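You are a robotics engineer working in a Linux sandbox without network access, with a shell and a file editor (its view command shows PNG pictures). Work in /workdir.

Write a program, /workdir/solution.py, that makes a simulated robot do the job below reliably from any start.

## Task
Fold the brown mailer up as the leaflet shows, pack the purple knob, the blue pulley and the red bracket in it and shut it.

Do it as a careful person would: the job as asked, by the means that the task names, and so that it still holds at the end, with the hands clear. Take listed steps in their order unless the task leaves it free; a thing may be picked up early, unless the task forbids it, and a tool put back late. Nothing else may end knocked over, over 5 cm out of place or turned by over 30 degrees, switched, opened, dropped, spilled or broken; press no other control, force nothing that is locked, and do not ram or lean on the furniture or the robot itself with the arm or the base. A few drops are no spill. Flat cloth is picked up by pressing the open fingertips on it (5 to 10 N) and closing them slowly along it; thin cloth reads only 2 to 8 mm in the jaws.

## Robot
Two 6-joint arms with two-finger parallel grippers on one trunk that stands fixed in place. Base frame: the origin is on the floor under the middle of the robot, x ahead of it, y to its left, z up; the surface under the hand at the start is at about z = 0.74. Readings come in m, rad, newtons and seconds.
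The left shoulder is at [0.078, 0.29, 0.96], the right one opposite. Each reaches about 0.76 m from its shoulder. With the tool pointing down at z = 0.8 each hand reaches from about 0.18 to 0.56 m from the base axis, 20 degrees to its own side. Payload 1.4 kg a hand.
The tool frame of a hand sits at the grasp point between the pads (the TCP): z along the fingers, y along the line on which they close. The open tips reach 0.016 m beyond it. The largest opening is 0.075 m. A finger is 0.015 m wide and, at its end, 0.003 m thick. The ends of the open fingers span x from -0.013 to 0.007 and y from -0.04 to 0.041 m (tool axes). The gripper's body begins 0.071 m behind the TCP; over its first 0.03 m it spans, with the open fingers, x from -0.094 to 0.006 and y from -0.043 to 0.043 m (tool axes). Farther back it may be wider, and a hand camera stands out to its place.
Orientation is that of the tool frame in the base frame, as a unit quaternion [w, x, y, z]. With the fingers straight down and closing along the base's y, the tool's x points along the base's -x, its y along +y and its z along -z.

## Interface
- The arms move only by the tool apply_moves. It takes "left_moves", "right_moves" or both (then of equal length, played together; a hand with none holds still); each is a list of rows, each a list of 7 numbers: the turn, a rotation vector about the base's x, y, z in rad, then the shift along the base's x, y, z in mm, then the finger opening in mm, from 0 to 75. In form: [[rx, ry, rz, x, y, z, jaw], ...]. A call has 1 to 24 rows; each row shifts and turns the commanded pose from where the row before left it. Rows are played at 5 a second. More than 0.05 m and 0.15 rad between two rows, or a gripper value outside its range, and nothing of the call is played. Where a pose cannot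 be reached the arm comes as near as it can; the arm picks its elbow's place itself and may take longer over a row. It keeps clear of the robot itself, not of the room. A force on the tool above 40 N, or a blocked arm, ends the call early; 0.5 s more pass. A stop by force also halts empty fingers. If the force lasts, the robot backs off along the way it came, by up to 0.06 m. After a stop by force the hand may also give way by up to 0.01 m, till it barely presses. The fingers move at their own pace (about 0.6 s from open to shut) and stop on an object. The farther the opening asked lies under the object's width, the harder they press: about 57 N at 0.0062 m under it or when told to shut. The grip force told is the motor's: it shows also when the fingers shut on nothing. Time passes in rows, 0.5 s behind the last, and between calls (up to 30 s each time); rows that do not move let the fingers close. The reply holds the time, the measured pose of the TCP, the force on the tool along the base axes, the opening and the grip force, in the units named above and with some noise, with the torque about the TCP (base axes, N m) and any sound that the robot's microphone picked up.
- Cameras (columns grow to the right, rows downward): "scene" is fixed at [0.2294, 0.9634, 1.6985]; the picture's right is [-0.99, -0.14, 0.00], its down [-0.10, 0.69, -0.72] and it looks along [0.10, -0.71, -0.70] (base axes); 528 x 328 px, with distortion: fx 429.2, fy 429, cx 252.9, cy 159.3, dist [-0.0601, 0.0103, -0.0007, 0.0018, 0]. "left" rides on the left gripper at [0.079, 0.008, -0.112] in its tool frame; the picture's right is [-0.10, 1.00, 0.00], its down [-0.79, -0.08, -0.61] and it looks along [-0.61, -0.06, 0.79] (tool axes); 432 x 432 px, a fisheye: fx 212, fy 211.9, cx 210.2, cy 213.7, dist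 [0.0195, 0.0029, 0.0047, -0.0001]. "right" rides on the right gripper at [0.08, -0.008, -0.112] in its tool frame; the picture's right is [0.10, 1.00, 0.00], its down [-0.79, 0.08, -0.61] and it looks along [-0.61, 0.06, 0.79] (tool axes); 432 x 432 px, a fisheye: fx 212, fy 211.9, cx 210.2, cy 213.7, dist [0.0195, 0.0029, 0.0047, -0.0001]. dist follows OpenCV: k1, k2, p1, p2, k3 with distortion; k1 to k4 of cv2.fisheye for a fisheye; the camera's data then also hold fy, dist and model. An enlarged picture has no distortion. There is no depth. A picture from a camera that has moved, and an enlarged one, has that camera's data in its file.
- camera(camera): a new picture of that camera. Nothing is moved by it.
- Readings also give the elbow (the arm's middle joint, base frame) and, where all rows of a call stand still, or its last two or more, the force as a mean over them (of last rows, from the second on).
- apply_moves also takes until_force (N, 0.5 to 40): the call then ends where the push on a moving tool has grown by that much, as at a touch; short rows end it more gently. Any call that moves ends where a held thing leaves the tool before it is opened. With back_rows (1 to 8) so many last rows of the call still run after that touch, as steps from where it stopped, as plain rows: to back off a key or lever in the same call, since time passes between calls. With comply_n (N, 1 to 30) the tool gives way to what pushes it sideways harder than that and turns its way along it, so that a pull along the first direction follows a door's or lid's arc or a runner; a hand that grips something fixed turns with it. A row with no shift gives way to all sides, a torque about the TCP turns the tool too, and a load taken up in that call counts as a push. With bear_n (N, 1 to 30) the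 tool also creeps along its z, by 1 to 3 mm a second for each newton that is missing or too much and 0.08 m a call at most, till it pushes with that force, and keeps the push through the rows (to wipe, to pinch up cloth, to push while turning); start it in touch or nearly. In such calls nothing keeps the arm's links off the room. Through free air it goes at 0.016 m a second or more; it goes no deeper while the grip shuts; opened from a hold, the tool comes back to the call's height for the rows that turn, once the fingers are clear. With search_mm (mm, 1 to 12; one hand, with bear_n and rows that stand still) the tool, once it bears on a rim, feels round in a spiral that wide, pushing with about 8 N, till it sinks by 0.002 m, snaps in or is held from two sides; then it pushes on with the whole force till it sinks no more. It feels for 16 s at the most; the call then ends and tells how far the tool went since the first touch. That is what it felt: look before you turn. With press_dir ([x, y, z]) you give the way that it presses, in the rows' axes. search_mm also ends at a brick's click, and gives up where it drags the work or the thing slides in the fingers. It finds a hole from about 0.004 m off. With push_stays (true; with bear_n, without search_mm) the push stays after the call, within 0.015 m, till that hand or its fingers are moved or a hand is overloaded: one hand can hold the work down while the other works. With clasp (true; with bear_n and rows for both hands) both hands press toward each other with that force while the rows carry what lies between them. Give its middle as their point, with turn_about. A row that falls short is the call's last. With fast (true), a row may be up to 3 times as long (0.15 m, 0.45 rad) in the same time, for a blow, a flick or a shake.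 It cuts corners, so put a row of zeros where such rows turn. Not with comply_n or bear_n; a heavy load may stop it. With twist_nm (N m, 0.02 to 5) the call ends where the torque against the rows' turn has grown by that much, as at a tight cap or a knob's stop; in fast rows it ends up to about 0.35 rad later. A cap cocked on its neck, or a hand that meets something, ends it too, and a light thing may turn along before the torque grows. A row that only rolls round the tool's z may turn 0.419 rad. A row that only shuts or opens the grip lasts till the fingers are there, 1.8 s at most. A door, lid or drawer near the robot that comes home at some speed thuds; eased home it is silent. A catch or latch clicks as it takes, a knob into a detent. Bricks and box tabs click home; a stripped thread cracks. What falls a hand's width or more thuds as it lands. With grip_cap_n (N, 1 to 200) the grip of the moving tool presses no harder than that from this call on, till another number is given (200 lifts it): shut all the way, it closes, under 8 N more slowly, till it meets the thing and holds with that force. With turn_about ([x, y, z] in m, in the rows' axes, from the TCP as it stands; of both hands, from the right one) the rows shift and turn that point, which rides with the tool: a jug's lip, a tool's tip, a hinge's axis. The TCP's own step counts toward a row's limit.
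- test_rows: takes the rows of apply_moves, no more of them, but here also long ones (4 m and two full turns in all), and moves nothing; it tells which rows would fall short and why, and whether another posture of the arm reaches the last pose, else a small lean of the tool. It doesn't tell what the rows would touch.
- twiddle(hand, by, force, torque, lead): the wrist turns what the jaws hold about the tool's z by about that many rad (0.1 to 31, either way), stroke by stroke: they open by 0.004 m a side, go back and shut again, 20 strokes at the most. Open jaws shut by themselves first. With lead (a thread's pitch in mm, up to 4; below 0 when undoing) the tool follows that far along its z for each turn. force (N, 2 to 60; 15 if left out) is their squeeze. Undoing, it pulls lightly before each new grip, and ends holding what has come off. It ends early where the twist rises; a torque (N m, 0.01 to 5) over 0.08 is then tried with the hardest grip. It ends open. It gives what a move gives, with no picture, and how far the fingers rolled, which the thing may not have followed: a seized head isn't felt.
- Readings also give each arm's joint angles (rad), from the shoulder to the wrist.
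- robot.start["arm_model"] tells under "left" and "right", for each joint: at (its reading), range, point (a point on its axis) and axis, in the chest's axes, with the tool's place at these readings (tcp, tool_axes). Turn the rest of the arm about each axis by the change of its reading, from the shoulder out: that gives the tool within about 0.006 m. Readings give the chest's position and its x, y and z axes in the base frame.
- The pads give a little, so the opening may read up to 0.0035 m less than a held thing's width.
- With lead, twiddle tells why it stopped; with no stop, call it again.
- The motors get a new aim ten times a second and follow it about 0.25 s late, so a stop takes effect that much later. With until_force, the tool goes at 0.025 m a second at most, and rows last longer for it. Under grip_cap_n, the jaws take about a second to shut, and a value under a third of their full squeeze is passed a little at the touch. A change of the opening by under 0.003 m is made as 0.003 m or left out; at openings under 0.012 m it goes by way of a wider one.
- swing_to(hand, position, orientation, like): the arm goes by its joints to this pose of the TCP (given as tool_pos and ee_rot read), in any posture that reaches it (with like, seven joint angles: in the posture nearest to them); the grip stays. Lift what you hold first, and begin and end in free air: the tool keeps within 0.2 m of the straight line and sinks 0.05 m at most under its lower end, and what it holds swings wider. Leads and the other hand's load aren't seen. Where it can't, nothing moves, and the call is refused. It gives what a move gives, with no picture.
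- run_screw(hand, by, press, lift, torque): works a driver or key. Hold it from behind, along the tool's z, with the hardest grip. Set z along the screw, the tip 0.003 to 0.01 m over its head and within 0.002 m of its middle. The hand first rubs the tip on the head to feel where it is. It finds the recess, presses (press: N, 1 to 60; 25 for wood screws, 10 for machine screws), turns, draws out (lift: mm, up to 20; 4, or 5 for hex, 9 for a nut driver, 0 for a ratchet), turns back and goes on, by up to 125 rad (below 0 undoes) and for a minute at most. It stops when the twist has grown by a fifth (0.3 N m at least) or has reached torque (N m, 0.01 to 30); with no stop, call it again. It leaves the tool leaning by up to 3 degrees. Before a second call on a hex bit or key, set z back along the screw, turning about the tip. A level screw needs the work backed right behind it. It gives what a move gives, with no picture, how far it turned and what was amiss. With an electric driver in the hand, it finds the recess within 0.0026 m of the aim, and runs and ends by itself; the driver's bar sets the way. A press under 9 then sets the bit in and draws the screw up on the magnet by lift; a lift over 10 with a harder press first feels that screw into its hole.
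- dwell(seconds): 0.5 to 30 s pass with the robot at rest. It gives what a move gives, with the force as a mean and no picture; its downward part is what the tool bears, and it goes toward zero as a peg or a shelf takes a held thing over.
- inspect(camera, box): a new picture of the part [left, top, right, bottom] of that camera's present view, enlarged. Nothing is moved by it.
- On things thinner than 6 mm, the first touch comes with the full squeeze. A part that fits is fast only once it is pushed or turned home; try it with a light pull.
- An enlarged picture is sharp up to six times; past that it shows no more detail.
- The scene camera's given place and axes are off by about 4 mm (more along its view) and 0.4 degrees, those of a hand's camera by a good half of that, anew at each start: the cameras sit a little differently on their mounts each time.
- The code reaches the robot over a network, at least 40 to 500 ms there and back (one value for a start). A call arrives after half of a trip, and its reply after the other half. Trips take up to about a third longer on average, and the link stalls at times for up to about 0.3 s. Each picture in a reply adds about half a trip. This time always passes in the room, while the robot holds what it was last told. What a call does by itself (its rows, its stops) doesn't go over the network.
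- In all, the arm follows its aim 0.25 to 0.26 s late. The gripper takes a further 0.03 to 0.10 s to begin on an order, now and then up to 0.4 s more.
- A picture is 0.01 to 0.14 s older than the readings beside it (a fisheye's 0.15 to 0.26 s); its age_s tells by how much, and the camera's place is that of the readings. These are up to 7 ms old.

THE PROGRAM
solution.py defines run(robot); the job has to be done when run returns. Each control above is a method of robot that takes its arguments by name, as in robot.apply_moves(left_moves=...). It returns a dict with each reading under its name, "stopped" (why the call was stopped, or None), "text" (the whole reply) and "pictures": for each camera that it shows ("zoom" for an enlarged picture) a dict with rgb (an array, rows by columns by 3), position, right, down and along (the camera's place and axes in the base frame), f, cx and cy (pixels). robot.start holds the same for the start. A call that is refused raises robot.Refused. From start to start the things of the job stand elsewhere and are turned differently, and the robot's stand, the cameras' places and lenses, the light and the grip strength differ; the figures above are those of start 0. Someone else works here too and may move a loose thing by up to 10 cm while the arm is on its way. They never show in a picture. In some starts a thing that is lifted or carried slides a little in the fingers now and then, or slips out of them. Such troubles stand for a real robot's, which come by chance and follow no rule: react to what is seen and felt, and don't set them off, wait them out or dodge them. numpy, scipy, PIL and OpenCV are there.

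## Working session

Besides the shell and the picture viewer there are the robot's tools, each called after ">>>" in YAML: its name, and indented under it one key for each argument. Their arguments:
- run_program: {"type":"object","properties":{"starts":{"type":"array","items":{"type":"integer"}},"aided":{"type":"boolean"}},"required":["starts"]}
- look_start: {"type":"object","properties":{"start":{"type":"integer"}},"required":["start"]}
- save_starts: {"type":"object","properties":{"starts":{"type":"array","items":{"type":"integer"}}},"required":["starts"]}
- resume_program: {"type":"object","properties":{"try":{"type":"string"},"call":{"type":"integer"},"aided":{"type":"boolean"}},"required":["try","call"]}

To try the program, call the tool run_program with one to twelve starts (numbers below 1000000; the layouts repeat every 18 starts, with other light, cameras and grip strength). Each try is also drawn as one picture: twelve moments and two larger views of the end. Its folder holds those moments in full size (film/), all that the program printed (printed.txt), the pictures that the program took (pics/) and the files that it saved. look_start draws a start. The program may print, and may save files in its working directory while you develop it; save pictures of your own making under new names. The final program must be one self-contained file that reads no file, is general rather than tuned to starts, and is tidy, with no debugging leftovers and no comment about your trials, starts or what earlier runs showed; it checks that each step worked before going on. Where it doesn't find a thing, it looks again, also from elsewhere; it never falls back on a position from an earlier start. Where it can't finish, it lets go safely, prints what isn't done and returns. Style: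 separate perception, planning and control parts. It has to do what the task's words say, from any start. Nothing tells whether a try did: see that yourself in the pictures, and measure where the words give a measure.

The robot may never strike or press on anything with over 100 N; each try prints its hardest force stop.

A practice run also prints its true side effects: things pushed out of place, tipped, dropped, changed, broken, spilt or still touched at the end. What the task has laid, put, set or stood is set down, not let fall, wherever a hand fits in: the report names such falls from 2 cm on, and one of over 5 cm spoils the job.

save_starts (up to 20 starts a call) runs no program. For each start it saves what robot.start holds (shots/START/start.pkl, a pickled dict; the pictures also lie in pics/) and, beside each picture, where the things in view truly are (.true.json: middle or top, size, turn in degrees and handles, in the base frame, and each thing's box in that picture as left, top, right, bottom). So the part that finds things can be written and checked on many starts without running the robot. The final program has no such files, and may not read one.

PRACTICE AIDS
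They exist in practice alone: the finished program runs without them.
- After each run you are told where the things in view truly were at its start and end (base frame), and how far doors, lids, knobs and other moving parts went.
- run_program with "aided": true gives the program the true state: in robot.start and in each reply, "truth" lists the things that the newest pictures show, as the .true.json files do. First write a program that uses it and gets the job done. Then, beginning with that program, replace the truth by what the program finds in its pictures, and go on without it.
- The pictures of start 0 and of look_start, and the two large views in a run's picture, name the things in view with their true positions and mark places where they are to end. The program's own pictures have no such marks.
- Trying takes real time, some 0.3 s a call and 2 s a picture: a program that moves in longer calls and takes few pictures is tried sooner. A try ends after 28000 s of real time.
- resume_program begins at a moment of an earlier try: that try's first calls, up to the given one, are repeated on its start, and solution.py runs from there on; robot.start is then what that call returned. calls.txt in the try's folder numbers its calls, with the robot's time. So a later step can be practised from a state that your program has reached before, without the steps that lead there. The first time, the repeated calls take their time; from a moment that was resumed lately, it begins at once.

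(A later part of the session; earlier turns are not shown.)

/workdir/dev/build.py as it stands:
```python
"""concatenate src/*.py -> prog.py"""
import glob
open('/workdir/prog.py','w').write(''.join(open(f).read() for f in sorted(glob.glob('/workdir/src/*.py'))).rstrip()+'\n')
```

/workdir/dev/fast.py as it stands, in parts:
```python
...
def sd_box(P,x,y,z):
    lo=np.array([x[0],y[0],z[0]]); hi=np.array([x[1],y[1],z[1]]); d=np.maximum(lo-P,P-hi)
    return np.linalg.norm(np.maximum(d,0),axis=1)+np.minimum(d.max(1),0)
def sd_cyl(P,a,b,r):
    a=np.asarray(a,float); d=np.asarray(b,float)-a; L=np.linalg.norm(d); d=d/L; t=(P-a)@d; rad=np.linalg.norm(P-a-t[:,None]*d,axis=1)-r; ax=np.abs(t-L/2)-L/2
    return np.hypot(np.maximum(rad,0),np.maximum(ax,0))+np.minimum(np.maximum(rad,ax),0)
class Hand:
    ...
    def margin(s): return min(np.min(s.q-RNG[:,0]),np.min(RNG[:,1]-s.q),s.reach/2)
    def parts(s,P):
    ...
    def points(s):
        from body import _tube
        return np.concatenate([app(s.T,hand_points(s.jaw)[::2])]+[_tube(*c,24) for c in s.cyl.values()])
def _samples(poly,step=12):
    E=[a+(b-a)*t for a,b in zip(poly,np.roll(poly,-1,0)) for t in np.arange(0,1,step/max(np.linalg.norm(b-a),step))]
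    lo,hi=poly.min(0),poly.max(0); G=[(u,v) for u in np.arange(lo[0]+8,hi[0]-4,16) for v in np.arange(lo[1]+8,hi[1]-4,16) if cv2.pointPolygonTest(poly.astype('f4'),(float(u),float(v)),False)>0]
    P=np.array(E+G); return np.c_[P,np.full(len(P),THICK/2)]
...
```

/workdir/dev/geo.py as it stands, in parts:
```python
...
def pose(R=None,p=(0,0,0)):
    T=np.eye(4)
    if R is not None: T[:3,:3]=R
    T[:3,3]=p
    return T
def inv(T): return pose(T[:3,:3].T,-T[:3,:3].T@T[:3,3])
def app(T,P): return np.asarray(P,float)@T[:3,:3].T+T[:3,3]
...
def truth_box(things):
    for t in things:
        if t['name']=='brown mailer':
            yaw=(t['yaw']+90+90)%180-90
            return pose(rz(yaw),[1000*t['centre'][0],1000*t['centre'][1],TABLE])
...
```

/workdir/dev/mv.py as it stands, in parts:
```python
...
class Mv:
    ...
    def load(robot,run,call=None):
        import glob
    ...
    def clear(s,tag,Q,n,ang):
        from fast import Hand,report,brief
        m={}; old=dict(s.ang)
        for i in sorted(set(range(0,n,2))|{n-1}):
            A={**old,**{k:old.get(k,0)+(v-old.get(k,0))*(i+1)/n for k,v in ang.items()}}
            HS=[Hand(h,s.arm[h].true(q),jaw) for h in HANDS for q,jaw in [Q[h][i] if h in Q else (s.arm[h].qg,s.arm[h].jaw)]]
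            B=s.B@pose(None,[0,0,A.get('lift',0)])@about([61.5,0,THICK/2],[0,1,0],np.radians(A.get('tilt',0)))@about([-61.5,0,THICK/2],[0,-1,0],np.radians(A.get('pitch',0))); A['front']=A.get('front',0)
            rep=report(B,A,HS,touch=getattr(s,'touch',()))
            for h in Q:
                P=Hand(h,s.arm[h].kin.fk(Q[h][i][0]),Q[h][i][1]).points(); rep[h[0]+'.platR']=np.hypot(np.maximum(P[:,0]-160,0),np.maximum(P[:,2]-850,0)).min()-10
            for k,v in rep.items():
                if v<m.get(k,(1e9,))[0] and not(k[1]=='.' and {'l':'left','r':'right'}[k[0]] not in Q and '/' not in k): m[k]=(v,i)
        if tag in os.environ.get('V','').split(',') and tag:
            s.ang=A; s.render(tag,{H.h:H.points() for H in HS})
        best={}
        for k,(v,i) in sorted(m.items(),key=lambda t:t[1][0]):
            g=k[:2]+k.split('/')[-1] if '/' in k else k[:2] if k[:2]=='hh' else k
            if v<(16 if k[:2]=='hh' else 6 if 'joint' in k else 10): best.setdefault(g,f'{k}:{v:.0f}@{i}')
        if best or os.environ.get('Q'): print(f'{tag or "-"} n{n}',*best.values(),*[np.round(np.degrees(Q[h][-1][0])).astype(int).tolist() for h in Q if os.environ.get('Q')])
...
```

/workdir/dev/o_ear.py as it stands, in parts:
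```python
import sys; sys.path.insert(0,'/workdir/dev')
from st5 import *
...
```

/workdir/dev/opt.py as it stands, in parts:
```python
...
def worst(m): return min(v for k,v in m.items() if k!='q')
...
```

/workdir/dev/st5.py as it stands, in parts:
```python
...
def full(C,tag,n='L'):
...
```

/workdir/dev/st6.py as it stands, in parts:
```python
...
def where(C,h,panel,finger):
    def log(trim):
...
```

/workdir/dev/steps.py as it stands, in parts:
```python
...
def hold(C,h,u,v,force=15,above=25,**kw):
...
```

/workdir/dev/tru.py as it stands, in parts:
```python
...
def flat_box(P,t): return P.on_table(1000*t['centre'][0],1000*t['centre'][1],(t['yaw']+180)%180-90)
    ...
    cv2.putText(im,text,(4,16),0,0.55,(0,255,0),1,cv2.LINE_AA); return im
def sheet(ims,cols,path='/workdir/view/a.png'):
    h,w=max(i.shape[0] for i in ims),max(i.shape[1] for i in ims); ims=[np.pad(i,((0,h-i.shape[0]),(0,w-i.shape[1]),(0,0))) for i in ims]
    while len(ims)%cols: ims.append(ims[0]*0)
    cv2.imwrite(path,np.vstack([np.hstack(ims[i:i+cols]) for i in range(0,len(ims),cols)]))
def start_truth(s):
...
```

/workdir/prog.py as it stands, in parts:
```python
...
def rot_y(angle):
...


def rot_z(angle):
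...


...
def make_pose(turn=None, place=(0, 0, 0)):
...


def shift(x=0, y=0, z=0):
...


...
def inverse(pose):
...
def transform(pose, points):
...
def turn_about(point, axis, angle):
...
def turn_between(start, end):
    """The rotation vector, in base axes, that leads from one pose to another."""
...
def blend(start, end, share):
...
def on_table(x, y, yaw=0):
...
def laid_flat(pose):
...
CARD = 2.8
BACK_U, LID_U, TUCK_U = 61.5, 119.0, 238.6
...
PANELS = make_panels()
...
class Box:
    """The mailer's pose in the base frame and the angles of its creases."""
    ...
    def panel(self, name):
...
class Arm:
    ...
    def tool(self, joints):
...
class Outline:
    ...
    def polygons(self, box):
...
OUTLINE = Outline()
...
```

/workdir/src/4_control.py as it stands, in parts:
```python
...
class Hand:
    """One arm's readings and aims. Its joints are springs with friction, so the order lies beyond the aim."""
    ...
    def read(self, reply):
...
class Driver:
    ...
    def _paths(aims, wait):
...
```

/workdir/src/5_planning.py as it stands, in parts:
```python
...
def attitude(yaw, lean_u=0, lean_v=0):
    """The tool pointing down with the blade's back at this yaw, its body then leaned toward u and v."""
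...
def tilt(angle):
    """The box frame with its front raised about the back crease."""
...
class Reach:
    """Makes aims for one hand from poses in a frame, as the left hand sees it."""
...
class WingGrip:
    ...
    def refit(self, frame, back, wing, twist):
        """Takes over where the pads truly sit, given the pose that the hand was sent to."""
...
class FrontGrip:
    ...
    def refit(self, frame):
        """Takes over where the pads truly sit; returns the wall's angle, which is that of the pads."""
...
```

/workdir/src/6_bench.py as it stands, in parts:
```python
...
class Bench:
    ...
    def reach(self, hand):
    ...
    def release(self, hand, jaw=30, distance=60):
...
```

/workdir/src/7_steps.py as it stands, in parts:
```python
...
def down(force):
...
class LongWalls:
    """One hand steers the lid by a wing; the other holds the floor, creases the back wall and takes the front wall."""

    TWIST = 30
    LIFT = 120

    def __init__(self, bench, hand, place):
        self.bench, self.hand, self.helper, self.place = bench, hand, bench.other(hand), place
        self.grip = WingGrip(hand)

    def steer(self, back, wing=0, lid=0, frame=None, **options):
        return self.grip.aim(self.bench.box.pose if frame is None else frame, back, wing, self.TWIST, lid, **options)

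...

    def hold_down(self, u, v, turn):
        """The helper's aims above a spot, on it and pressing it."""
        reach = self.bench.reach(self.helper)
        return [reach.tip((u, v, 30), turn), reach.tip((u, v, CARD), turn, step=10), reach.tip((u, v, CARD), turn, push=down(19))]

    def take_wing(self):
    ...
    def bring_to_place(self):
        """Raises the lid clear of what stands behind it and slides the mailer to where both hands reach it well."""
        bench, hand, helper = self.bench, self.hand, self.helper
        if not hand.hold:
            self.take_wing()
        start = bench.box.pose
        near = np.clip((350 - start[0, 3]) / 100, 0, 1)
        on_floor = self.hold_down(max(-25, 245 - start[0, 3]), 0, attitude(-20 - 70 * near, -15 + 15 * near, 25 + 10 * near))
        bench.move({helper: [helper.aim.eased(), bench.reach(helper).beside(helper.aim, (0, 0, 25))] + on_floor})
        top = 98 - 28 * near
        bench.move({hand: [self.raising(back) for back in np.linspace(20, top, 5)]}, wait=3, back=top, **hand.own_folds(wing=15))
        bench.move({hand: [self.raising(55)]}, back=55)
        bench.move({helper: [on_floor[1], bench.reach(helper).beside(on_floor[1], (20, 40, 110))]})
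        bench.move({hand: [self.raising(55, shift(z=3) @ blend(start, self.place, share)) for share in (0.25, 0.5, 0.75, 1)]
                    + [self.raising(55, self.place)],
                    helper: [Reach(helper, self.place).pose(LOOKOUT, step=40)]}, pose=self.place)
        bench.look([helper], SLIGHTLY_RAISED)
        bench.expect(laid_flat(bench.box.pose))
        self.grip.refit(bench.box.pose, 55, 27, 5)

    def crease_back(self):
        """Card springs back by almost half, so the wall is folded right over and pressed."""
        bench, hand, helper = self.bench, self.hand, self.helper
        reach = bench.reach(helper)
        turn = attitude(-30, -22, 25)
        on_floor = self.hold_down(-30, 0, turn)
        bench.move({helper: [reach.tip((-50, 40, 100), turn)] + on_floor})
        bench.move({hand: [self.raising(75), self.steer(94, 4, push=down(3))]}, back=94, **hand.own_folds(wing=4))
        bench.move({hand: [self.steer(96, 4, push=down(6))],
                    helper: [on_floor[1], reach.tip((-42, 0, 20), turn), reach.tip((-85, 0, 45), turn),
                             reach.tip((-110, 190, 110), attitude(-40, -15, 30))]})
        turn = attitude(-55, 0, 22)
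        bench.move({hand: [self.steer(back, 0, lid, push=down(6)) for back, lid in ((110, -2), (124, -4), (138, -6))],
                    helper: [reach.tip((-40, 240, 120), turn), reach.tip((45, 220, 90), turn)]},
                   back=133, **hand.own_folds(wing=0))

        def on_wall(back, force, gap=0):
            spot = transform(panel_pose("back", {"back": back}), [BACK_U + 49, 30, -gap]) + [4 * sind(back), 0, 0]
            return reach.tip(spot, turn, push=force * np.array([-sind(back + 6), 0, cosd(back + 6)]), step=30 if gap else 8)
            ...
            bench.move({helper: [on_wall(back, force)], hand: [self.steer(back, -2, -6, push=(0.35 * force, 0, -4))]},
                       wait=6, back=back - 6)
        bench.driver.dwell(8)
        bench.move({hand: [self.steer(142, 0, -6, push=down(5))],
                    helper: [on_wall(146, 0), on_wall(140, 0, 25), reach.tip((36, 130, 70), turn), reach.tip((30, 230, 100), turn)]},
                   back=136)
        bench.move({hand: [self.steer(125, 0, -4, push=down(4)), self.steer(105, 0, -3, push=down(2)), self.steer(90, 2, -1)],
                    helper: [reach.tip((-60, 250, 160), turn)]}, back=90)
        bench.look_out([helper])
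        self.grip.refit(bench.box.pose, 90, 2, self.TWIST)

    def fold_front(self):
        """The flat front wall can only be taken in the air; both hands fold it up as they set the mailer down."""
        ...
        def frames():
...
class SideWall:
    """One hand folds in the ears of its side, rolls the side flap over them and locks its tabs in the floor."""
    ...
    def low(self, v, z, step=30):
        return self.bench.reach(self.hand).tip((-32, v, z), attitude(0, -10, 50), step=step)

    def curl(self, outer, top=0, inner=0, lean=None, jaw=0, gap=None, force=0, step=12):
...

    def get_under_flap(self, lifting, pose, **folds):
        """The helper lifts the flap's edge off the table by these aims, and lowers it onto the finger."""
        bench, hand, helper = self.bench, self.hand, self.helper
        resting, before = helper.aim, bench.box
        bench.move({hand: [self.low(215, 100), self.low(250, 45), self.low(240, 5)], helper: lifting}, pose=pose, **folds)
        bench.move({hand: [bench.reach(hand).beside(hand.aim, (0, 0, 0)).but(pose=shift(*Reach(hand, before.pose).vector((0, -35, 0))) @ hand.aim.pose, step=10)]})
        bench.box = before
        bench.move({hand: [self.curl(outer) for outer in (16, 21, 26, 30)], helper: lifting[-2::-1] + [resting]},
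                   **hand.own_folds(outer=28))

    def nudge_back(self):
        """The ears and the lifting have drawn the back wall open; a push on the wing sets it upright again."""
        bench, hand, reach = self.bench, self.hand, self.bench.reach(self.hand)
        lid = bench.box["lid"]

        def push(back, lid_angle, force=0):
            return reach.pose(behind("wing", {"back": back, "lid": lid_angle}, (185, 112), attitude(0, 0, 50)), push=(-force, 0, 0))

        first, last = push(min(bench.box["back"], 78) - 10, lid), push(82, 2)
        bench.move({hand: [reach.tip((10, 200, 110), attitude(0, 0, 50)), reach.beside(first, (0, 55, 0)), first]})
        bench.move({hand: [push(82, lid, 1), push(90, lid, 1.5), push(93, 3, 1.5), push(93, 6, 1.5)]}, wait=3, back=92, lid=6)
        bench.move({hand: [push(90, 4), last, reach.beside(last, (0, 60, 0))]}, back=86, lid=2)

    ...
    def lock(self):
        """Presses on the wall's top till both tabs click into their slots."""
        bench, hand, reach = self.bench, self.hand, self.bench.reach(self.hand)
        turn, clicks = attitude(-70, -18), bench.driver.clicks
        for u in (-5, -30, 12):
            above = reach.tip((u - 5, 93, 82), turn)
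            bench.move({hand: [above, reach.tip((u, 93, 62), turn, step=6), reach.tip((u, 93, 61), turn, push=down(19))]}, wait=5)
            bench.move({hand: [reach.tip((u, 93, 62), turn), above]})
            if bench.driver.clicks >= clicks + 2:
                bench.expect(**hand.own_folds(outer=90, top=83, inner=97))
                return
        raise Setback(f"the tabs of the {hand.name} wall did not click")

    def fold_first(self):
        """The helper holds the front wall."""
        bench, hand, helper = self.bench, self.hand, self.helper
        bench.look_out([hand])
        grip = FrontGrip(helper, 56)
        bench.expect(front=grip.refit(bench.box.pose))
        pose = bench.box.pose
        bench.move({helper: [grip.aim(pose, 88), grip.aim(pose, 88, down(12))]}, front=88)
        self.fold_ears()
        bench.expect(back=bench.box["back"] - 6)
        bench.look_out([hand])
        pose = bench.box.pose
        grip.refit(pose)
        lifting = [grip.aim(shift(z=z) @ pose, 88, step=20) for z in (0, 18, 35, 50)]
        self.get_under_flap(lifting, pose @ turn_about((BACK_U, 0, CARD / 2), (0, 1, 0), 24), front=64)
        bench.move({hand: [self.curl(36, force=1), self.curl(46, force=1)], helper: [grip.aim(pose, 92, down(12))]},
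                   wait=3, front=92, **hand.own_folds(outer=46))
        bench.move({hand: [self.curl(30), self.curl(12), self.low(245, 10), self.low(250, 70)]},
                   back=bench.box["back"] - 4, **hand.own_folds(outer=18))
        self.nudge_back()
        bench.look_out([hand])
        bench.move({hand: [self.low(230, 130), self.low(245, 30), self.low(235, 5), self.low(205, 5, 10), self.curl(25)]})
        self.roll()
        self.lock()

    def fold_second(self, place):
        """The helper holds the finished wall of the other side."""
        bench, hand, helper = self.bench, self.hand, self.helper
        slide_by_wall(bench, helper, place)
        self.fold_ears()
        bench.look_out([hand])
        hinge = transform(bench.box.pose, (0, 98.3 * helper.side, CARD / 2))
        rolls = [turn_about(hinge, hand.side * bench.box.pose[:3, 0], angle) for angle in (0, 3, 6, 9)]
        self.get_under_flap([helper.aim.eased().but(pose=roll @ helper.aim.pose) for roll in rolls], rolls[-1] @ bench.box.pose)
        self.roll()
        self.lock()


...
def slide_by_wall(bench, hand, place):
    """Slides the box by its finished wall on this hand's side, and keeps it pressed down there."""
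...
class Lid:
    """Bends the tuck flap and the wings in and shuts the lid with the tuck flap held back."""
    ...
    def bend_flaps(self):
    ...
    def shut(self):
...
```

```bash
cd /workdir; python3 - <<'E'
p='/workdir/src/7_steps.py'; s=open(p).read()
a=s.index("    def get_under_flap("); b=s.index("    def nudge_back(")
s=s[:a]+'''    def get_under_flap(self, lifting, lifted):
        """By these aims the helper lifts the flap's edge off the table; then it lowers the flap onto the finger."""
        bench, hand, helper = self.bench, self.hand, self.helper
        resting, before = helper.aim, bench.box
        under, curls = self.low(205, 5, 10), [self.curl(outer) for outer in (16, 21, 26, 30)]
        bench.move({hand: [self.low(215, 100), self.low(250, 45), self.low(240, 5)], helper: lifting}, pose=lifted.pose, **lifted.folds)
        bench.move({hand: [under]})
        bench.move({hand: curls, helper: lifting[-2::-1] + [resting]}, pose=before.pose, **{**before.folds, hand.own("outer"): 28})

'''+s[b:]
s=s.replace("self.get_under_flap(lifting, pose @ turn_about((BACK_U, 0, CARD / 2), (0, 1, 0), 24), front=64)","self.get_under_flap(lifting, Box(pose @ tilt(24), {\"front\": 64}))")
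s=s.replace("for roll in rolls], rolls[-1] @ bench.box.pose)","for roll in rolls], Box(rolls[-1] @ bench.box.pose))")
a=s.index("    def steer("); b=s.index("    def hold_down(")
s=s[:a]+'''    def steer(self, back, wing=0, lid=0, twist=30, frame=None, **options):
        return self.grip.aim(self.bench.box.pose if frame is None else frame, back, wing, twist, lid, **options)

    def raising(self, back):
        """The wing's aim while the back wall comes up for the first time."""
        wing, twist = (np.interp(back, [20, 45, 60, 75, 98], values) for values in ([35, 30, 25, 18, 10], [-14, -5, 10, 18, 22]))
        return self.steer(back, wing, twist=twist)

'''+s[b:]
s=s.replace("    TWIST = 30\n","").replace("self.TWIST","30")
s=s.replace("bench.move({hand: [self.raising(55)]}, back=55)","bench.move({hand: [self.steer(55, 18, twist=15)]}, back=55)")
s=s.replace('''        bench.move({hand: [self.raising(55, shift(z=3) @ blend(start, self.place, share)) for share in (0.25, 0.5, 0.75, 1)]
                    + [self.raising(55, self.place)],
''','''        way = [shift(z=3) @ blend(start, self.place, share) for share in (0.25, 0.5, 0.75, 1)] + [self.place]
        bench.move({hand: [self.steer(55, 18, twist=15, frame=frame) for frame in way],
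''')
s=s.replace("self.grip.refit(bench.box.pose, 55, 27, 5)","self.grip.refit(bench.box.pose, 55, 18, 15)")
s=s.replace("[self.raising(75), self.steer(94","[self.steer(75, 12, twist=25), self.steer(94")
open(p,'w').write(s)
E
cat > dev/dry2.py <<'E'
"""kinematic dry run of prog.py's steps with clearances"""
import sys,os,pickle,importlib,numpy as np,cv2
sys.path[:0]=['/workdir','/workdir/dev']
import prog as P, fast, tru
from geo import app,inv
ROOM={0:(0,0),1:(0,-100),2:(50,-150),3:(100,-50),4:(0,-50),5:(50,-150),6:(50,0),7:(0,-100),8:(0,-50),9:(50,0),10:(0,50),11:(0,-100),12:(0,-50),13:(100,-50),14:(50,0),16:(0,0),17:(50,-100)}
def room(s): return P.shift(*ROOM[s]) if s in ROOM else P.make_pose(P.rot_z(45),(0,0,0))@P.shift(50,-50)
SAMP={k:fast._samples(v.outline) for k,v in P.PANELS.items()}
LAB=np.concatenate([[k]*len(v) for k,v in SAMP.items()])
def cloud(box): return np.concatenate([app(box.panel(k),v) for k,v in SAMP.items()])
class Robot:
    def __init__(s,start): s.start=pickle.load(open(f'/workdir/shots/{start}/start.pkl','rb'))
class DryDriver(P.Driver):
    def move(s,aims,wait=0):
        s.paths=paths=s._paths(aims,wait); s.orders={}
        for h,path in paths.items():
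            s.orders[h]=o=h.orders(path); h.aim,(h.order,h.aim_joints,h.travel)=path[-1],o[-1]; h.joints=h.aim_joints; h.width=max(h.aim.jaw,8.4)
        s.rows+=len(path)+5; s.clicks+=1
    rows=0
    def dwell(s,t): s.rows+=5*t
class DryBench(P.Bench):
    def __init__(s,start,quiet=False,stride=2):
        super().__init__(Robot(start)); s.driver=DryDriver(s.driver.robot); s.hands=s.driver.hands; s.start=start; s.quiet=quiet; s.stride=stride
        t=tru.start_truth(start); s.box=P.Box(tru.flat_box(P,t['brown mailer'])); s.pics=0; s.low=[]; s.worst={}; s.tag=''; s.frames=[]; s.lines=[]
        for p in P.PARTS: q=t[p.name]; s.parts[p.name]=P.on_table(1000*q['centre'][0],1000*q['centre'][1],q['yaw']+135)
    def look(s,hands,spread=P.ON_TABLE): s.pics+=len(hands); return []
    def confirm_hold(s,hand,thing,widths,lifted=0): hand.hold=P.Hold(thing,0,hand.tool()[2,3]-lifted)
    def move(s,aims,wait=0,pose=None,**folds):
        f=sys._getframe(1)
        while f.f_code.co_name in('move','bend','release','look_out'): f=f.f_back
        tag=f'{f.f_code.co_name}:{f.f_lineno}'; before=s.box; super().move(aims,wait,pose,**folds); after=s.box
        if s.stride is None: return
        paths,orders=s.driver.paths,s.driver.orders; n=len(next(iter(paths.values()))); m={}; R=inv(room(s.start))
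        for i in sorted(set(range(0,n-wait,s.stride))|{n-1}):
            w=min(1,(i+1)/(n-wait)); box=P.Box(P.blend(before.pose,after.pose,w),{k:before[k]+w*(after[k]-before[k]) for k in after.folds})
            Q=cloud(box); HS=[]; rep={}
            for h in s.hands:
                q,jaw=(orders[h][i][1],paths[h][i].jaw) if h in paths else (h.aim_joints,h.aim.jaw); T=h.arm.tool(q); H=fast.Hand(h.name,T,jaw); H.pts=pts=H.points(); HS.append(H); c=h.name[0]
                if h not in paths and pose is None and not folds: continue
                rep[c+'.joint']=H.margin()
                if h in paths: rep[c+'.lean']=6-np.degrees(np.linalg.norm(P.turn_between(T,paths[h][i].pose)))-(0 if rep[c+'.joint']<4 else -9)
                for k,d in H.parts(Q).items():
                    j=d.argmin(); rep[f'{c}.{k}/{LAB[j]}']=d[j]-1.4+(10 if k in('f+','f-') else 0)
                Z=app(inv(T),pts)[:,2]; rep[c+'.tbl']=pts[Z<-25,2].min()-740
                rep[c+'.plat']=np.hypot(np.maximum(pts[:,0]-160,0),np.maximum(pts[:,2]-850,0)).min()-25
                r=app(R,pts); rep[c+'.driver']=fast.sd_cyl(r,(490,440,740),(490,440,875),18).min(); rep[c+'.gear']=fast.sd_box(r,(335,450),(-480,-278),(740,823)).min()
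                s.low.append((tag,h.name,box.pose,pts[pts[:,2]<740+140]))
            for k,d in HS[0].parts(HS[1].pts).items(): rep['hh.'+k]=d.min()-4
            s.low.append((tag,'card',box.pose,Q[Q[:,2]<740+30]))
            r=app(R,Q); rep['card.gear']=fast.sd_box(r,(335,450),(-480,-278),(740,823)).min(); rep['card.plat']=np.hypot(np.maximum(Q[:,0]-160,0),np.maximum(787-Q[:,2],0)).min()
            for k,v in rep.items():
                if v<m.get(k,(1e9,))[0]: m[k]=(v,i)
            if tag in os.environ.get('V','').split(',') and i==n-1: s.render(tag,box,HS)
        best={}
        for k,(v,i) in sorted(m.items(),key=lambda t:t[1][0]):
            g=k[:2]+k.split('/')[-1] if '/' in k else k[:2] if k[:2]=='hh' else k
            if v<(12 if k[:2]=='hh' else 3.5 if 'joint' in k else 3 if 'lean' in k else 7) and g not in best:
                best[g]=f'{k}:{v:.0f}@{i}'; kk=(tag,g)
                if v<s.worst.get(kk,(1e9,))[0]: s.worst[kk]=(v,k)
        if best:
            s.lines.append(f'{tag} n{n} '+' '.join(best.values()))
            if not s.quiet: print(s.lines[-1])
    def render(s,tag,box,HS,views=((180,5),(270,5),(180,89)),size=400):
        ims=[]; I=inv(P.laid_flat(box.pose))
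        for az,el in views:
            V=np.array([[0,1,0],[0,0,-1],[-1,0,0]])@P.rot_y(el)@P.rot_z(-az); im=np.full((size,size,3),255,np.uint8); sc=size/640
            pr=lambda X:(app(I,X)-[0,0,130 if el<45 else 0])@V.T*sc+[size/2,size/2,0]
            Qs=[pr(L) for L in P.OUTLINE.polygons(box)]
            for Q in Qs: cv2.fillPoly(im,[np.int32(Q[:,:2])],(170,205,230))
            for Q in Qs: cv2.polylines(im,[np.int32(Q[:,:2])],True,(30,60,110),1)
            for H in HS:
                for p in pr(H.pts): cv2.circle(im,(int(p[0]),int(p[1])),0,(0,0,200) if H.h=='left' else (200,0,0),1)
            cv2.putText(im,tag,(4,16),0,0.5,(0,0,0),1); ims.append(im)
        s.frames.append(np.hstack(ims)); cv2.imwrite('/workdir/view/a.png',np.vstack(s.frames))
def ready(b):
    x,y=b.box.pose[:2,3]; c=P.on_table(max(330,x+30),np.clip(y,-60,100)); st=b.stride; b.stride=None
    b.move({h:[P.Reach(h,c).pose(P.make_pose(P.TOOL_DOWN,(0,170,210)),75,step=40)] for h in b.hands}); b.stride=st
E
cat > /tmp/d1.py <<'E'
import sys; sys.path.insert(0,'/workdir/dev')
from dry2 import *
b=DryBench(13); ready(b); a,o=b.hands; place=P.on_table(395,-10)
w=P.LongWalls(b,a,place); w.bring_to_place(); w.crease_back(); w.fold_front()
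P.SideWall(b,a).fold_first(); P.SideWall(b,o).fold_second(P.on_table(395,40))
P.slide_by_wall(b,a,P.on_table(372,0)); b.release(a)
L=P.Lid(b,a); L.bend_flaps(); L.shut()
print(b.driver.rows/5,b.pics)
pickle.dump(b.low,open('/tmp/low.pkl','wb'))
E
python3 dev/build.py; time python3 /tmp/d1.py
```

```text
take_wing:1225 n6 l.joint:1@5
bring_to_place:1247 n22 r.j5/tuck:-7@18 r.rail+/lid:-4@18 l.f+/wing:3@10
bring_to_place:1248 n7 r.rail+/lid:5@0 l.f-/wing:6@0
bring_to_place:1251 n9 l.f-/wing:6@4
crease_back:1264 n8 l.f+/wing:5@2
crease_back:1265 n14 r.plat:-10@6 l.f+/wing:3@0
crease_back:1269 n8 l.f+/wing:1@4
crease_back:1277 n11 r.cam/wing_r:5@10
crease_back:1279 n7 l.f+/wing:4@0 r.cam/wing_r:6@0
crease_back:1279 n7 l.f+/wing:4@0
crease_back:1279 n7 l.f+/wing:4@0
crease_back:1279 n7 l.f+/wing:5@0
crease_back:1282 n14 l.f-/wing:1@0
crease_back:1285 n10 l.f+/wing:4@0
fold_front:1295 n13 l.f-/wing:1@0
fork_front:1331 n9 r.f+/front:4@4
fold_front:1309 n18 l.f+/wing:3@14 r.f+/front:5@16
fold_front:1311 n7 l.f+/wing:6@0
get_under_flap:1383 n17 r.f-/front:6@16
get_under_flap:1384 n4 l.f-/inner:6@3
get_under_flap:1385 n6 r.f-/front:3@0 l.f-/inner:5@0
fold_first:1449 n7 r.f+/front:6@0 l.f-/inner:6@0
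nudge_back:1397 n11 r.j5/tuck:2@10 l.f+/wing:6@6
roll:1402 n15 l.f-/inner:6@8
roll:1413 n7 l.f-/inner:7@4
roll:1414 n7 l.f+/outer:5@2 l.f-/inner:6@2
lock:1427 n25 hh.j5:-9@24
lock:1428 n5 hh.j5:-9@0
take_side_wall:1475 n23 l.f+/top:5@22 l.f-/inner:5@22
slide_by_wall:1492 n8 l.f-/inner:3@6 l.f+/top:4@0 l.f+/outer:5@7
fold_ear:1362 n22 l.f+/outer:5@0 l.f-/top:5@0
fold_ear:1363 n6 l.f+/outer:5@0 l.f-/top:5@0
fold_ear:1362 n24 l.f+/outer:5@0 l.f-/top:5@0 r.rail+/inner_r:6@23
fold_ear:1363 n6 l.f+/outer:5@0 l.f-/top:5@0
get_under_flap:1383 n17 l.f-/inner:2@8 l.f+/top:5@0 l.f+/outer:6@14 r.gear:7@16
get_under_flap:1385 n6 l.f+/outer:2@2 r.f+/inner_r:4@4 l.f-/top:5@5 l.f-/inner:6@4
roll:1402 n14 r.f+/inner_r:5@4 l.f+/outer:5@0 l.f-/top:5@0
roll:1403 n9 l.f+/outer:5@0 l.f-/top:5@0
roll:1406 n8 l.f+/outer:5@0 l.f-/top:5@0
roll:1413 n7 r.f+/inner_r:7@4
roll:1414 n7 l.f+/outer:5@0 r.f-/outer_r:5@2 l.f-/top:5@0 r.f+/top_r:6@2
lock:1427 n25 hh.j5:1@24
lock:1428 n5 hh.j5:1@0
slide_by_wall:1492 n8 l.f+/top:2@6 l.f+/outer:5@7 l.f+/inner:6@4
<module>:6 n8 l.f+/outer:5@0 l.f-/top:5@0
hold_lid:1513 n8 l.f+/wing:4@2
bend_tuck:1542 n34 r.joint:3@28
bend_tuck:1543 n14 l.f+/wing:4@0 r.f+/tuck:7@13
bend_tuck:1546 n9 l.f+/wing:4@0 r.f+/lid:7@0
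bend_wing:1560 n16 l.f+/wing:4@0 r.f+/wing_r:7@15
bend_wing:1564 n7 l.f+/wing:4@0
bend_flaps:1576 n8 l.f+/wing:4@0
bend_wing:1560 n16 l.f-/lid:7@15
shut:1598 n7 r.f-/lid:6@6
shut:1599 n19 r.f-/tuck:3@0 r.f-/lid:5@4
417.2 24
real	0m6.306s
user	0m6.292s
sys	0m0.108s
```

```bash
cd /workdir; python3 - <<'E'
p='dev/dry2.py'; s=open(p).read()
s=s.replace("""                    j=d.argmin(); rep""","""                    if k in('f+','f-'): d=np.where(np.isin(LAB,allowed(tag,h)),99,d)
                    j=d.argmin(); rep""")
s=s.replace("class Robot:","""def allowed(tag,h):
    f=tag.split(':')[0]; a=['floor']; own=lambda *k:[h.own(x) for x in k]
    if h.hold: a+={'wing':own('wing'),'front wall':['front'],'side wall':own('inner','outer','top'),'lid':['lid']+own('wing')}.get(h.hold.thing,[])
    if f in('take_wing',): a+=own('wing')+['lid']
    if f in('fork_front','fold_front','hold_front'): a+=['front']+own('wing')
    if f in('get_under_flap','roll','lock','take_side_wall','fold_first','slide_by_wall'): a+=own('inner','outer','top')
    if f in('hold_lid','bend_wing','nudge_back','bend_flaps'): a+=own('wing')+['lid']
    if f in('bend_tuck','shut'): a+=['lid','tuck']
    return a
class Robot:""")
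open(p,'w').write(s)
p='src/7_steps.py'; s=open(p).read()
s=s.replace("max(-25, 245 - start[0, 3]), 0, attitude(-20 - 70 * near, -15 + 15 * near, 25 + 10 * near))","max(-30, 245 - start[0, 3]), 0, attitude(-30 - 60 * near, -22 + 22 * near, 25 + 10 * near))")
s=s.replace("top = 98 - 28 * near","top = 92 - 22 * near")
s=s.replace("reach.tip((-42, 0, 20), turn), reach.tip((-85, 0, 45), turn),\n                             reach.tip((-110, 190, 110), attitude(-40, -15, 30))]","reach.tip((-42, 0, 22), turn), reach.tip((-70, 40, 60), turn),\n                             reach.tip((-100, 190, 120), attitude(-40, -15, 30))]")
s=s.replace("attitude(-70, -18), bench.driver.clicks","attitude(-65, -18, 8), bench.driver.clicks")
open(p,'w').write(s)
E
cat > /tmp/d2.py <<'E'
import sys; sys.path.insert(0,'/workdir/dev')
from dry2 import *
for s in range(18):
  for k in (0,1):
    b=DryBench(s,True,3); ready(b); a=b.hands[k]; y=-10+ROOM.get(s,(0,100))[1]+50+(0 if k==0 else 60); place=P.on_table(395,np.clip(y,-50,70))
    try: P.LongWalls(b,a,place).bring_to_place()
    except P.Setback as e: print(s,k,e); continue
    w={}
    for (tag,g),(v,kk) in b.worst.items():
        key=tag[-4:]+' '+kk
        if v<2: w[key]=v
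    print(s,a.name,tru.fmt([*P.DryStart] if 0 else []),' '.join(f'{k}:{v:.0f}' for k,v in sorted(w.items(),key=lambda t:t[1])[:7]))
E
python3 dev/build.py; python3 /tmp/d1.py; time python3 /tmp/d2.py; grep -n "bench.move" prog.py | sed -n 4,14p | cut -c1-150
```

```text
take_wing:1225 n6 l.joint:1@5
bring_to_place:1245 n19 r.plat:1@12
bring_to_place:1247 n20 r.plat:1@0
bring_to_place:1248 n6 r.plat:1@0
bring_to_place:1249 n8 r.plat:1@0
crease_back:1277 n11 r.cam/wing_r:5@10
crease_back:1279 n7 r.cam/wing_r:6@0
nudge_back:1397 n11 r.j5/tuck:2@10
lock:1427 n24 hh.rail+:1@18
lock:1428 n5 hh.rail+:1@0
slide_by_wall:1492 n8 l.f-/front_ear:5@6
fold_ear:1362 n24 r.rail+/inner_r:6@23
get_under_flap:1383 n17 l.f-/front_ear:4@4 r.gear:7@16
get_under_flap:1385 n6 l.f+/front_ear:6@2
slide_by_wall:1492 n8 l.f+/front_ear:4@6
<module>:6 n8 l.f+/outer:5@0 l.f-/top:5@0
bend_tuck:1542 n34 r.joint:3@28
415.0 24
0 left  1245 r.plat:-25 1247 r.plat:-25 1248 r.plat:-25 1249 r.plat:-25
0 right  1233 r.gear:-14 1247 r.plat:-11 1248 r.plat:-5
1 0 the left arm cannot reach its aim
1 right  
2 0 the left arm cannot reach its aim
2 right  
3 0 the left arm cannot reach its aim
3 right  
4 left  
4 right  1245 l.plat:-25 1247 l.plat:-25 1248 l.plat:-25 1249 l.plat:-25
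5 left  
5 right  1245 l.plat:-20 1247 l.plat:-20 1248 l.plat:-20 1249 l.plat:-20
6 left  1245 r.plat:-7 1247 r.plat:-7 1248 r.plat:-7 1249 r.plat:-7
6 right  1245 l.plat:-12 1247 l.plat:-12 1248 l.plat:-12 1249 l.plat:-12
7 0 the left arm cannot reach its aim
7 right  1247 r.plat:-3 1248 r.plat:2
8 left  
8 right  1245 l.plat:-15 1247 l.plat:-15 1248 l.plat:-15 1249 l.plat:-15
9 0 the left arm cannot reach its aim
9 right  1233 r.gear:-14
10 left  1233 l.driver:-13 1247 l.driver:-7
10 right  1245 l.plat:-14 1247 l.plat:-14 1248 l.plat:-14 1249 l.plat:-14
11 left  
11 right  
12 0 the right arm cannot reach its aim
12 1 the right arm cannot reach its aim
13 left  1245 r.plat:1 1247 r.plat:1 1248 r.plat:1 1249 r.plat:1 1225 l.joint:1
13 right  
14 left  1245 r.plat:-25 1247 r.plat:-25 1248 r.plat:-25 1249 r.plat:-25
14 right  
15 0 the right arm cannot reach its aim
15 1 the right arm cannot reach its aim
16 left  1245 r.plat:-25 1247 r.plat:-25 1248 r.plat:-25 1249 r.plat:-25
16 right  1247 r.plat:0
17 left  1225 l.joint:0 1231 l.joint:1
17 right  1247 r.gear:0 1248 r.gear:1
1225:        bench.move({hand: [edge(150, 110, step=40)],
1228:        bench.move({hand: [edge(145, 15), edge(145, 0, step=8), edge(145, 0, down(5))], self.helper: self.hold_down(*on_lid)})
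1231:        bench.move({hand: seat + arc + [edge(128, 33), edge(146, 30)]}, **hand.own_folds(wing=17))
1233:        bench.move({hand: [fork(150, 30, 30), fork(142, 6), fork(120, 7), pinch.but(jaw=8, step=5), pinch]},
1245:        bench.move({helper: [helper.aim.eased(), bench.reach(helper).beside(helper.aim, (0, 0, 25))] + on_floor})
1247:        bench.move({hand: [self.raising(back) for back in np.linspace(20, top, 5)]}, wait=3, back=top, **hand.own_folds(wing=15))
1248:        bench.move({hand: [self.steer(55, 18, twist=15)]}, back=55)
1249:        bench.move({helper: [on_floor[1], bench.reach(helper).beside(on_floor[1], (20, 40, 110))]})
1251:        bench.move({hand: [self.steer(55, 18, twist=15, frame=frame) for frame in way],
1263:        bench.move({helper: [reach.tip((-50, 40, 100), turn)] + on_floor})
1264:        bench.move({hand: [self.steer(75, 12, twist=25), self.steer(94, 4, push=down(3))]}, back=94, **hand.own_folds(wing=4))
real	0m14.456s
user	0m14.533s
sys	0m0.065s
```

```bash
cd /workdir; python3 - <<'E'
import sys,pickle; sys.path[:0]=['dev','.']
from tru import *
import prog as P
for s in (0,7,11):
  for k,v in start_truth(s).items():
    if any(w in k for w in('crank','pinion','gear')): print(s,k,v['centre'],v['size'],v['yaw'],v['foot_top_z'])
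low=pickle.load(open('/tmp/low.pkl','rb'))
from collections import defaultdict
G=defaultdict(list)
for tag,h,B,pts in low:
    if len(pts): G[(tag.split(':')[0],h)].append(P.transform(P.inverse(P.laid_flat(B)),pts))
for (f,h),L in G.items():
    Q=np.concatenate(L); o=[]
    for z in (26,60,90,138):
        A=Q[Q[:,2]<z]
        if len(A):
            far=A[np.abs(A[:,1])>150]
            o.append(f"z<{z}: v {A[:,1].min():.0f}..{A[:,1].max():.0f} u {A[:,0].min():.0f}..{A[:,0].max():.0f}"+(f" (far u {far[:,0].min():.0f}..{far[:,0].max():.0f})" if len(far) and z in(26,90) else ''))
    print(f[:12],h[0],' | '.join(o))
E
```

```text
0 crank [0.356, -0.31, 0.766] [0.06, 0.02, 0.046] 90.0 [0.743, 0.789]
0 spool pinion [0.426, -0.296, 0.774] [0.027, 0.027, 0.061] -90.0 [0.744, 0.805]
7 spool pinion [0.426, -0.396, 0.774] [0.027, 0.027, 0.061] -90.0 [0.744, 0.805]
7 crank [0.356, -0.41, 0.766] [0.06, 0.02, 0.046] 90.0 [0.743, 0.789]
7 crank gear [0.426, -0.466, 0.783] [0.052, 0.052, 0.079] -90.0 [0.744, 0.823]
11 crank [0.356, -0.41, 0.766] [0.06, 0.02, 0.046] 90.0 [0.743, 0.789]
take_wing c z<26: v -222..222 u -120..291 (far u -102..102) | z<60: v -222..222 u -120..291 | z<90: v -222..222 u -120..291 (far u -102..102) | z<138: v -222..222 u -120..291
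take_wing l z<26: v 85..223 u 155..213 (far u 155..208) | z<60: v 79..259 u 56..258 | z<90: v 79..276 u 49..264 (far u 49..264) | z<138: v 55..334 u 49..273
take_wing r z<26: v -17..-10 u 154..181 | z<60: v -33..-10 u 140..193 | z<90: v -93..-10 u 32..232 | z<138: v -106..1 u 22..232
bring_to_pla r z<26: v -17..2 u -44..181 | z<60: v -111..2 u -146..193 | z<90: v -121..3 u -175..232 | z<138: v -131..37 u -175..232
bring_to_pla c z<26: v -222..222 u -120..291 (far u -102..102) | z<60: v -222..222 u -120..291 | z<90: v -222..222 u -120..291 (far u -102..102) | z<138: v -222..222 u -120..291
bring_to_pla l z<26: v 104..106 u 174..186 | z<60: v 104..256 u 24..245 | z<90: v 104..290 u -7..249 (far u -7..249) | z<138: v 104..300 u -10..249
crease_back c z<26: v -222..222 u -120..78 (far u -102..78) | z<60: v -222..222 u -120..81 | z<90: v -222..222 u -120..81 (far u -102..79) | z<138: v -222..222 u -120..81
crease_back r z<26: v -35..2 u -47..17 | z<60: v -111..2 u -146..46 | z<90: v -202..3 u -177..59 (far u 31..47) | z<138: v -250..37 u -208..120
crease_back l z<60: v 111..296 u -106..-11 | z<90: v 108..296 u -154..79 (far u -147..79) | z<138: v 107..296 u -173..151
fold_front l z<138: v 96..347 u 38..137
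fold_front c z<26: v -222..222 u -120..64 (far u -102..64) | z<60: v -222..222 u -120..64 | z<90: v -222..222 u -120..64 (far u -102..64) | z<138: v -222..222 u -120..64
fork_front r z<138: v -72..-46 u -164..-99
fold_front r z<60: v -72..-42 u -62..-61 | z<90: v -86..-32 u -62..-59 | z<138: v -206..4 u -108..-13
fold_first c z<26: v -222..222 u -63..68 (far u -63..67) | z<60: v -222..222 u -63..69 | z<90: v -222..222 u -63..69 (far u -63..67) | z<138: v -222..222 u -63..69
fold_first r z<60: v -72..-42 u -63..-60 | z<90: v -86..-32 u -65..-58 | z<138: v -206..4 u -112..-11
fold_ear c z<26: v -222..222 u -63..64 (far u -63..64) | z<60: v -222..222 u -63..64 | z<90: v -222..222 u -63..64 (far u -63..64) | z<138: v -222..222 u -63..64
fold_ear l z<26: v 95..290 u -11..124 (far u -4..124) | z<60: v 55..321 u -109..166 | z<90: v 55..325 u -110..166 (far u -88..166) | z<138: v 49..357 u -189..188
fold_ear r z<26: v -292..-134 u -7..123 (far u -7..123) | z<60: v -325..-42 u -106..164 | z<90: v -328..-32 u -107..164 (far u -84..164) | z<138: v -359..4 u -185..188
fold_first l z<26: v 201..304 u -42..-4 (far u -42..-4) | z<60: v 192..357 u -148..57 | z<90: v 141..373 u -154..57 (far u -154..57) | z<138: v 137..436 u -155..82
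get_under_fl r z<26: v -262..-206 u -42..-10 (far u -42..-10) | z<60: v -362..-42 u -148..59 | z<90: v -378..-32 u -154..59 (far u -154..59) | z<138: v -425..4 u -155..76
get_under_fl c z<26: v -222..222 u -63..73 (far u -63..69) | z<60: v -222..222 u -63..77 | z<90: v -222..222 u -63..77 (far u -63..75) | z<138: v -222..222 u -63..77
get_under_fl l z<26: v 95..261 u -47..-11 (far u -47..-14) | z<60: v 95..352 u -153..52 | z<90: v 95..368 u -158..57 (far u -158..57) | z<138: v 49..430 u -165..72
nudge_back l z<90: v 233..234 u -24..-13 (far u -24..-13) | z<138: v 112..343 u -37..231
nudge_back c z<26: v -222..171 u -63..68 (far u -63..67) | z<60: v -222..183 u -63..69 | z<90: v -222..183 u -63..69 (far u -63..67) | z<138: v -222..183 u -63..69
nudge_back r z<60: v -72..-42 u -61..-60 | z<90: v -86..-32 u -61..-58 | z<138: v -206..4 u -104..-11
roll l z<26: v 65..110 u -34..-11 | z<60: v 49..214 u -51..6 | z<90: v 30..306 u -165..55 (far u -141..55) | z<138: v 30..344 u -176..57
roll r z<26: v -110..-65 u -34..-13 | z<60: v -196..-42 u -61..0 | z<90: v -292..-30 u -165..35 (far u -43..35) | z<138: v -319..4 u -176..58
roll c z<26: v -222..152 u -63..63 (far u -63..63) | z<60: v -222..165 u -63..63 | z<90: v -222..165 u -63..63 (far u -63..63) | z<138: v -222..165 u -63..63
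lock l z<90: v 76..109 u -40..-2 | z<138: v 40..110 u -75..4
lock c z<26: v -222..98 u -63..63 (far u -63..63) | z<60: v -222..98 u -63..63 | z<90: v -222..98 u -63..63 (far u -63..63) | z<138: v -222..98 u -63..63
slide_by_wal l z<26: v 90..101 u -14..-8 | z<60: v 80..114 u -36..9 | z<90: v 80..114 u -49..17 | z<138: v 34..160 u -174..48
slide_by_wal c z<26: v -222..98 u -63..63 (far u -63..63) | z<60: v -222..98 u -63..63 | z<90: v -222..98 u -63..63 (far u -63..63) | z<138: v -222..98 u -63..63
take_side_wa c z<26: v -222..98 u -63..63 (far u -63..63) | z<60: v -222..98 u -63..63 | z<90: v -222..98 u -63..63 (far u -63..63) | z<138: v -222..98 u -63..63
take_side_wa l z<26: v 88..103 u -11..-11 | z<60: v 75..115 u -28..6 | z<90: v 75..115 u -41..14 | z<138: v 39..151 u -169..45
slide_by_wal r z<60: v -72..-42 u -79..-41 | z<90: v -87..-32 u -79..-40 | z<138: v -206..4 u -112..-3
fold_second r z<60: v -282..-279 u -0..3 | z<90: v -299..-141 u -41..42 (far u -41..42) | z<138: v -299..-137 u -65..68
fold_second c z<26: v -222..98 u -63..63 (far u -63..63) | z<60: v -222..98 u -63..63 | z<90: v -222..98 u -63..63 (far u -63..63) | z<138: v -222..98 u -63..63
lock r z<90: v -109..-76 u -40..-2 | z<138: v -110..-40 u -75..4
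<module> l z<26: v 80..110 u -11..-11 | z<60: v 80..110 u -30..6 | z<90: v 80..110 u -43..14 | z<138: v 44..146 u -172..45
<module> c z<26: v -98..98 u -63..63 | z<60: v -98..98 u -63..63 | z<90: v -98..98 u -63..63 | z<138: v -98..98 u -63..63
bend_flaps l z<138: v 82..271 u -63..136
bend_flaps c z<26: v -98..98 u -63..63 | z<60: v -98..98 u -63..63 | z<90: v -98..98 u -63..63 | z<138: v -98..98 u -63..63
hold_lid c z<26: v -98..98 u -63..63 | z<60: v -98..98 u -63..63 | z<90: v -98..98 u -63..63 | z<138: v -98..98 u -63..63
hold_lid l z<138: v 82..205 u 14..136
bend_tuck c z<26: v -98..98 u -63..63 | z<60: v -98..98 u -63..63 | z<90: v -98..98 u -63..63 | z<138: v -98..98 u -63..63
bend_tuck l z<138: v 120..205 u 29..121
bend_wing c z<26: v -98..98 u -63..63 | z<60: v -98..98 u -63..63 | z<90: v -98..98 u -63..63 | z<138: v -98..98 u -63..63
bend_wing r z<60: v -46..-16 u -61..-60 | z<90: v -60..-6 u -61..-58 | z<138: v -292..30 u -104..196
bend_wing l z<138: v 48..291 u -1..196
bend_flaps r z<60: v -46..-16 u -79..-41 | z<90: v -61..-6 u -79..-40 | z<138: v -270..30 u -112..105
hold_front c z<26: v -98..98 u -63..63 | z<60: v -98..98 u -63..63 | z<90: v -98..98 u -63..63 | z<138: v -98..98 u -63..63
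hold_front r z<60: v -48..-16 u -81..-39 | z<90: v -60..-6 u -81..-38 | z<138: v -191..30 u -114..-1
shut r z<90: v -7..22 u -80..-9 | z<138: v -136..47 u -122..20
shut c z<26: v -98..98 u -63..63 | z<60: v -98..98 u -63..63 | z<90: v -98..98 u -63..63 | z<138: v -98..98 u -63..63
```

```bash
cd /workdir; python3 - <<'E'
p='src/7_steps.py'; s=open(p).read()
s=s.replace('''        reach = self.bench.reach(self.helper)
        return [reach.tip((u, v, 30), turn), reach.tip((u, v, CARD), turn, step=10), reach.tip((u, v, CARD), turn, push=down(19))]
''','''        reach = Reach(self.helper, shift(*transform(self.bench.reach(self.helper).frame, (u, v, 0))))
        return [reach.tip((0, 0, 30), turn), reach.tip((0, 0, CARD), turn, step=10), reach.tip((0, 0, CARD), turn, push=down(19))]
''')
s=s.replace('''"""The helper's aims above a spot, on it and pressing it."""''','''"""The helper's aims above a spot of the mailer, on it and pressing it; the attitude is in base axes."""''')
s=s.replace("return self.bench.reach(self.hand).tip((-32, v, z), attitude(0, -10, 50), step=step)","return self.bench.reach(self.hand).tip((-32, v, z), attitude(0, -10, np.interp(v, [205, 240], [46, 34])), step=step)")
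s=s.replace("self.low(250, 45), self.low(240, 5)]","self.low(245, 45), self.low(238, 5)]")
open(p,'w').write(s)
E
cat > /tmp/d3.py <<'E'
import sys; sys.path.insert(0,'/workdir/dev')
from dry2 import *
import dry2
dry2.ROOM[13]=(2000,0)
base=None
for X,Y in [(395,0),(395,-130),(395,-90),(395,-50),(395,90),(395,130),(375,0),(375,-90),(375,90)]:
    b=DryBench(13,True,3); ready(b); a,o=b.hands; place=P.on_table(X,Y); b.stride=None
    w=P.LongWalls(b,a,place)
    try:
        w.bring_to_place(); b.stride=3; w.crease_back(); w.fold_front()
        P.SideWall(b,a).fold_first(); P.SideWall(b,o).fold_second(place)
    except P.Setback as e: print('  ',e)
    W={tag[:8]+tag[-5:]+' '+kk:v for (tag,g),(v,kk) in b.worst.items() if v<2.5}
    print(X,Y,' '.join(f'{k}:{v:.0f}' for k,v in sorted(W.items(),key=lambda t:t[1])[:8]))
    if base is None:
        base=1
        for tag,h,B,pts in b.low:
            if 'fold_ear' in tag and h=='left' and len(pts):
                Q=P.transform(P.inverse(B),pts); Q=Q[Q[:,1]>165]
                if len(Q) and Q[:,2].min()<24: print('   ',tag,Q[Q[:,2].argmin()])
E
python3 dev/build.py; time python3 /tmp/d3.py
```

```text
395 0 lock:142:1427 hh.rail+:1 lock:142:1428 hh.rail+:1
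    fold_ear:1361 [124.4 274.7  21.9]
    fold_ear:1361 [124.4 234.7  16.9]
    fold_ear:1362 [116.  238.5  18.5]
    fold_ear:1362 [ 43.7 270.2  22.6]
    fold_ear:1362 [ 19.  259.4  23.4]
    fold_ear:1362 [  2. 240.  23.]
    fold_ear:1362 [ -1.9 217.2  20.9]
    fold_ear:1362 [ 11.8 188.5  15.1]
    fold_ear:1362 [ 11.8 188.5  15.1]
    fold_ear:1363 [  6.  196.5  17.2]
    fold_ear:1363 [ -1.8 228.4  22.2]
395 -130 crease_b:1279 l.plat:-0 fold_fro:1295 r.lean:1 lock:142:1427 hh.rail+:1 lock:142:1428 hh.rail+:1 nudge_ba:1397 r.j5/tuck:2
395 -90 nudge_ba:1397 r.j5/tuck:-0 lock:142:1427 hh.rail+:1 lock:142:1428 hh.rail+:1
395 -50 nudge_ba:1397 r.j5/tuck:0 lock:142:1427 hh.rail+:1 lock:142:1428 hh.rail+:1 crease_b:1279 l.lean:2
395 90 lock:142:1427 hh.rail+:1 lock:142:1428 hh.rail+:1 nudge_ba:1396 l.joint:2
395 130 crease_b:1279 l.lean:-1 crease_b:1282 l.lean:0 lock:142:1427 hh.rail+:1 lock:142:1428 hh.rail+:1 crease_b:1269 l.lean:1 crease_b:1285 l.lean:1 fold_fro:1295 l.lean:2 nudge_ba:1396 l.joint:2
375 0 crease_b:1265 r.plat:-6 lock:142:1427 hh.rail+:1 lock:142:1428 hh.rail+:1 crease_b:1279 l.lean:2
375 -90 crease_b:1265 r.plat:-6 nudge_ba:1397 r.j5/tuck:-0 lock:142:1427 hh.rail+:1 lock:142:1428 hh.rail+:1 crease_b:1279 l.lean:2
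375 90 crease_b:1265 r.plat:-6 lock:142:1427 hh.rail+:1 lock:142:1428 hh.rail+:1
real	0m25.653s
user	0m25.737s
sys	0m0.059s
```

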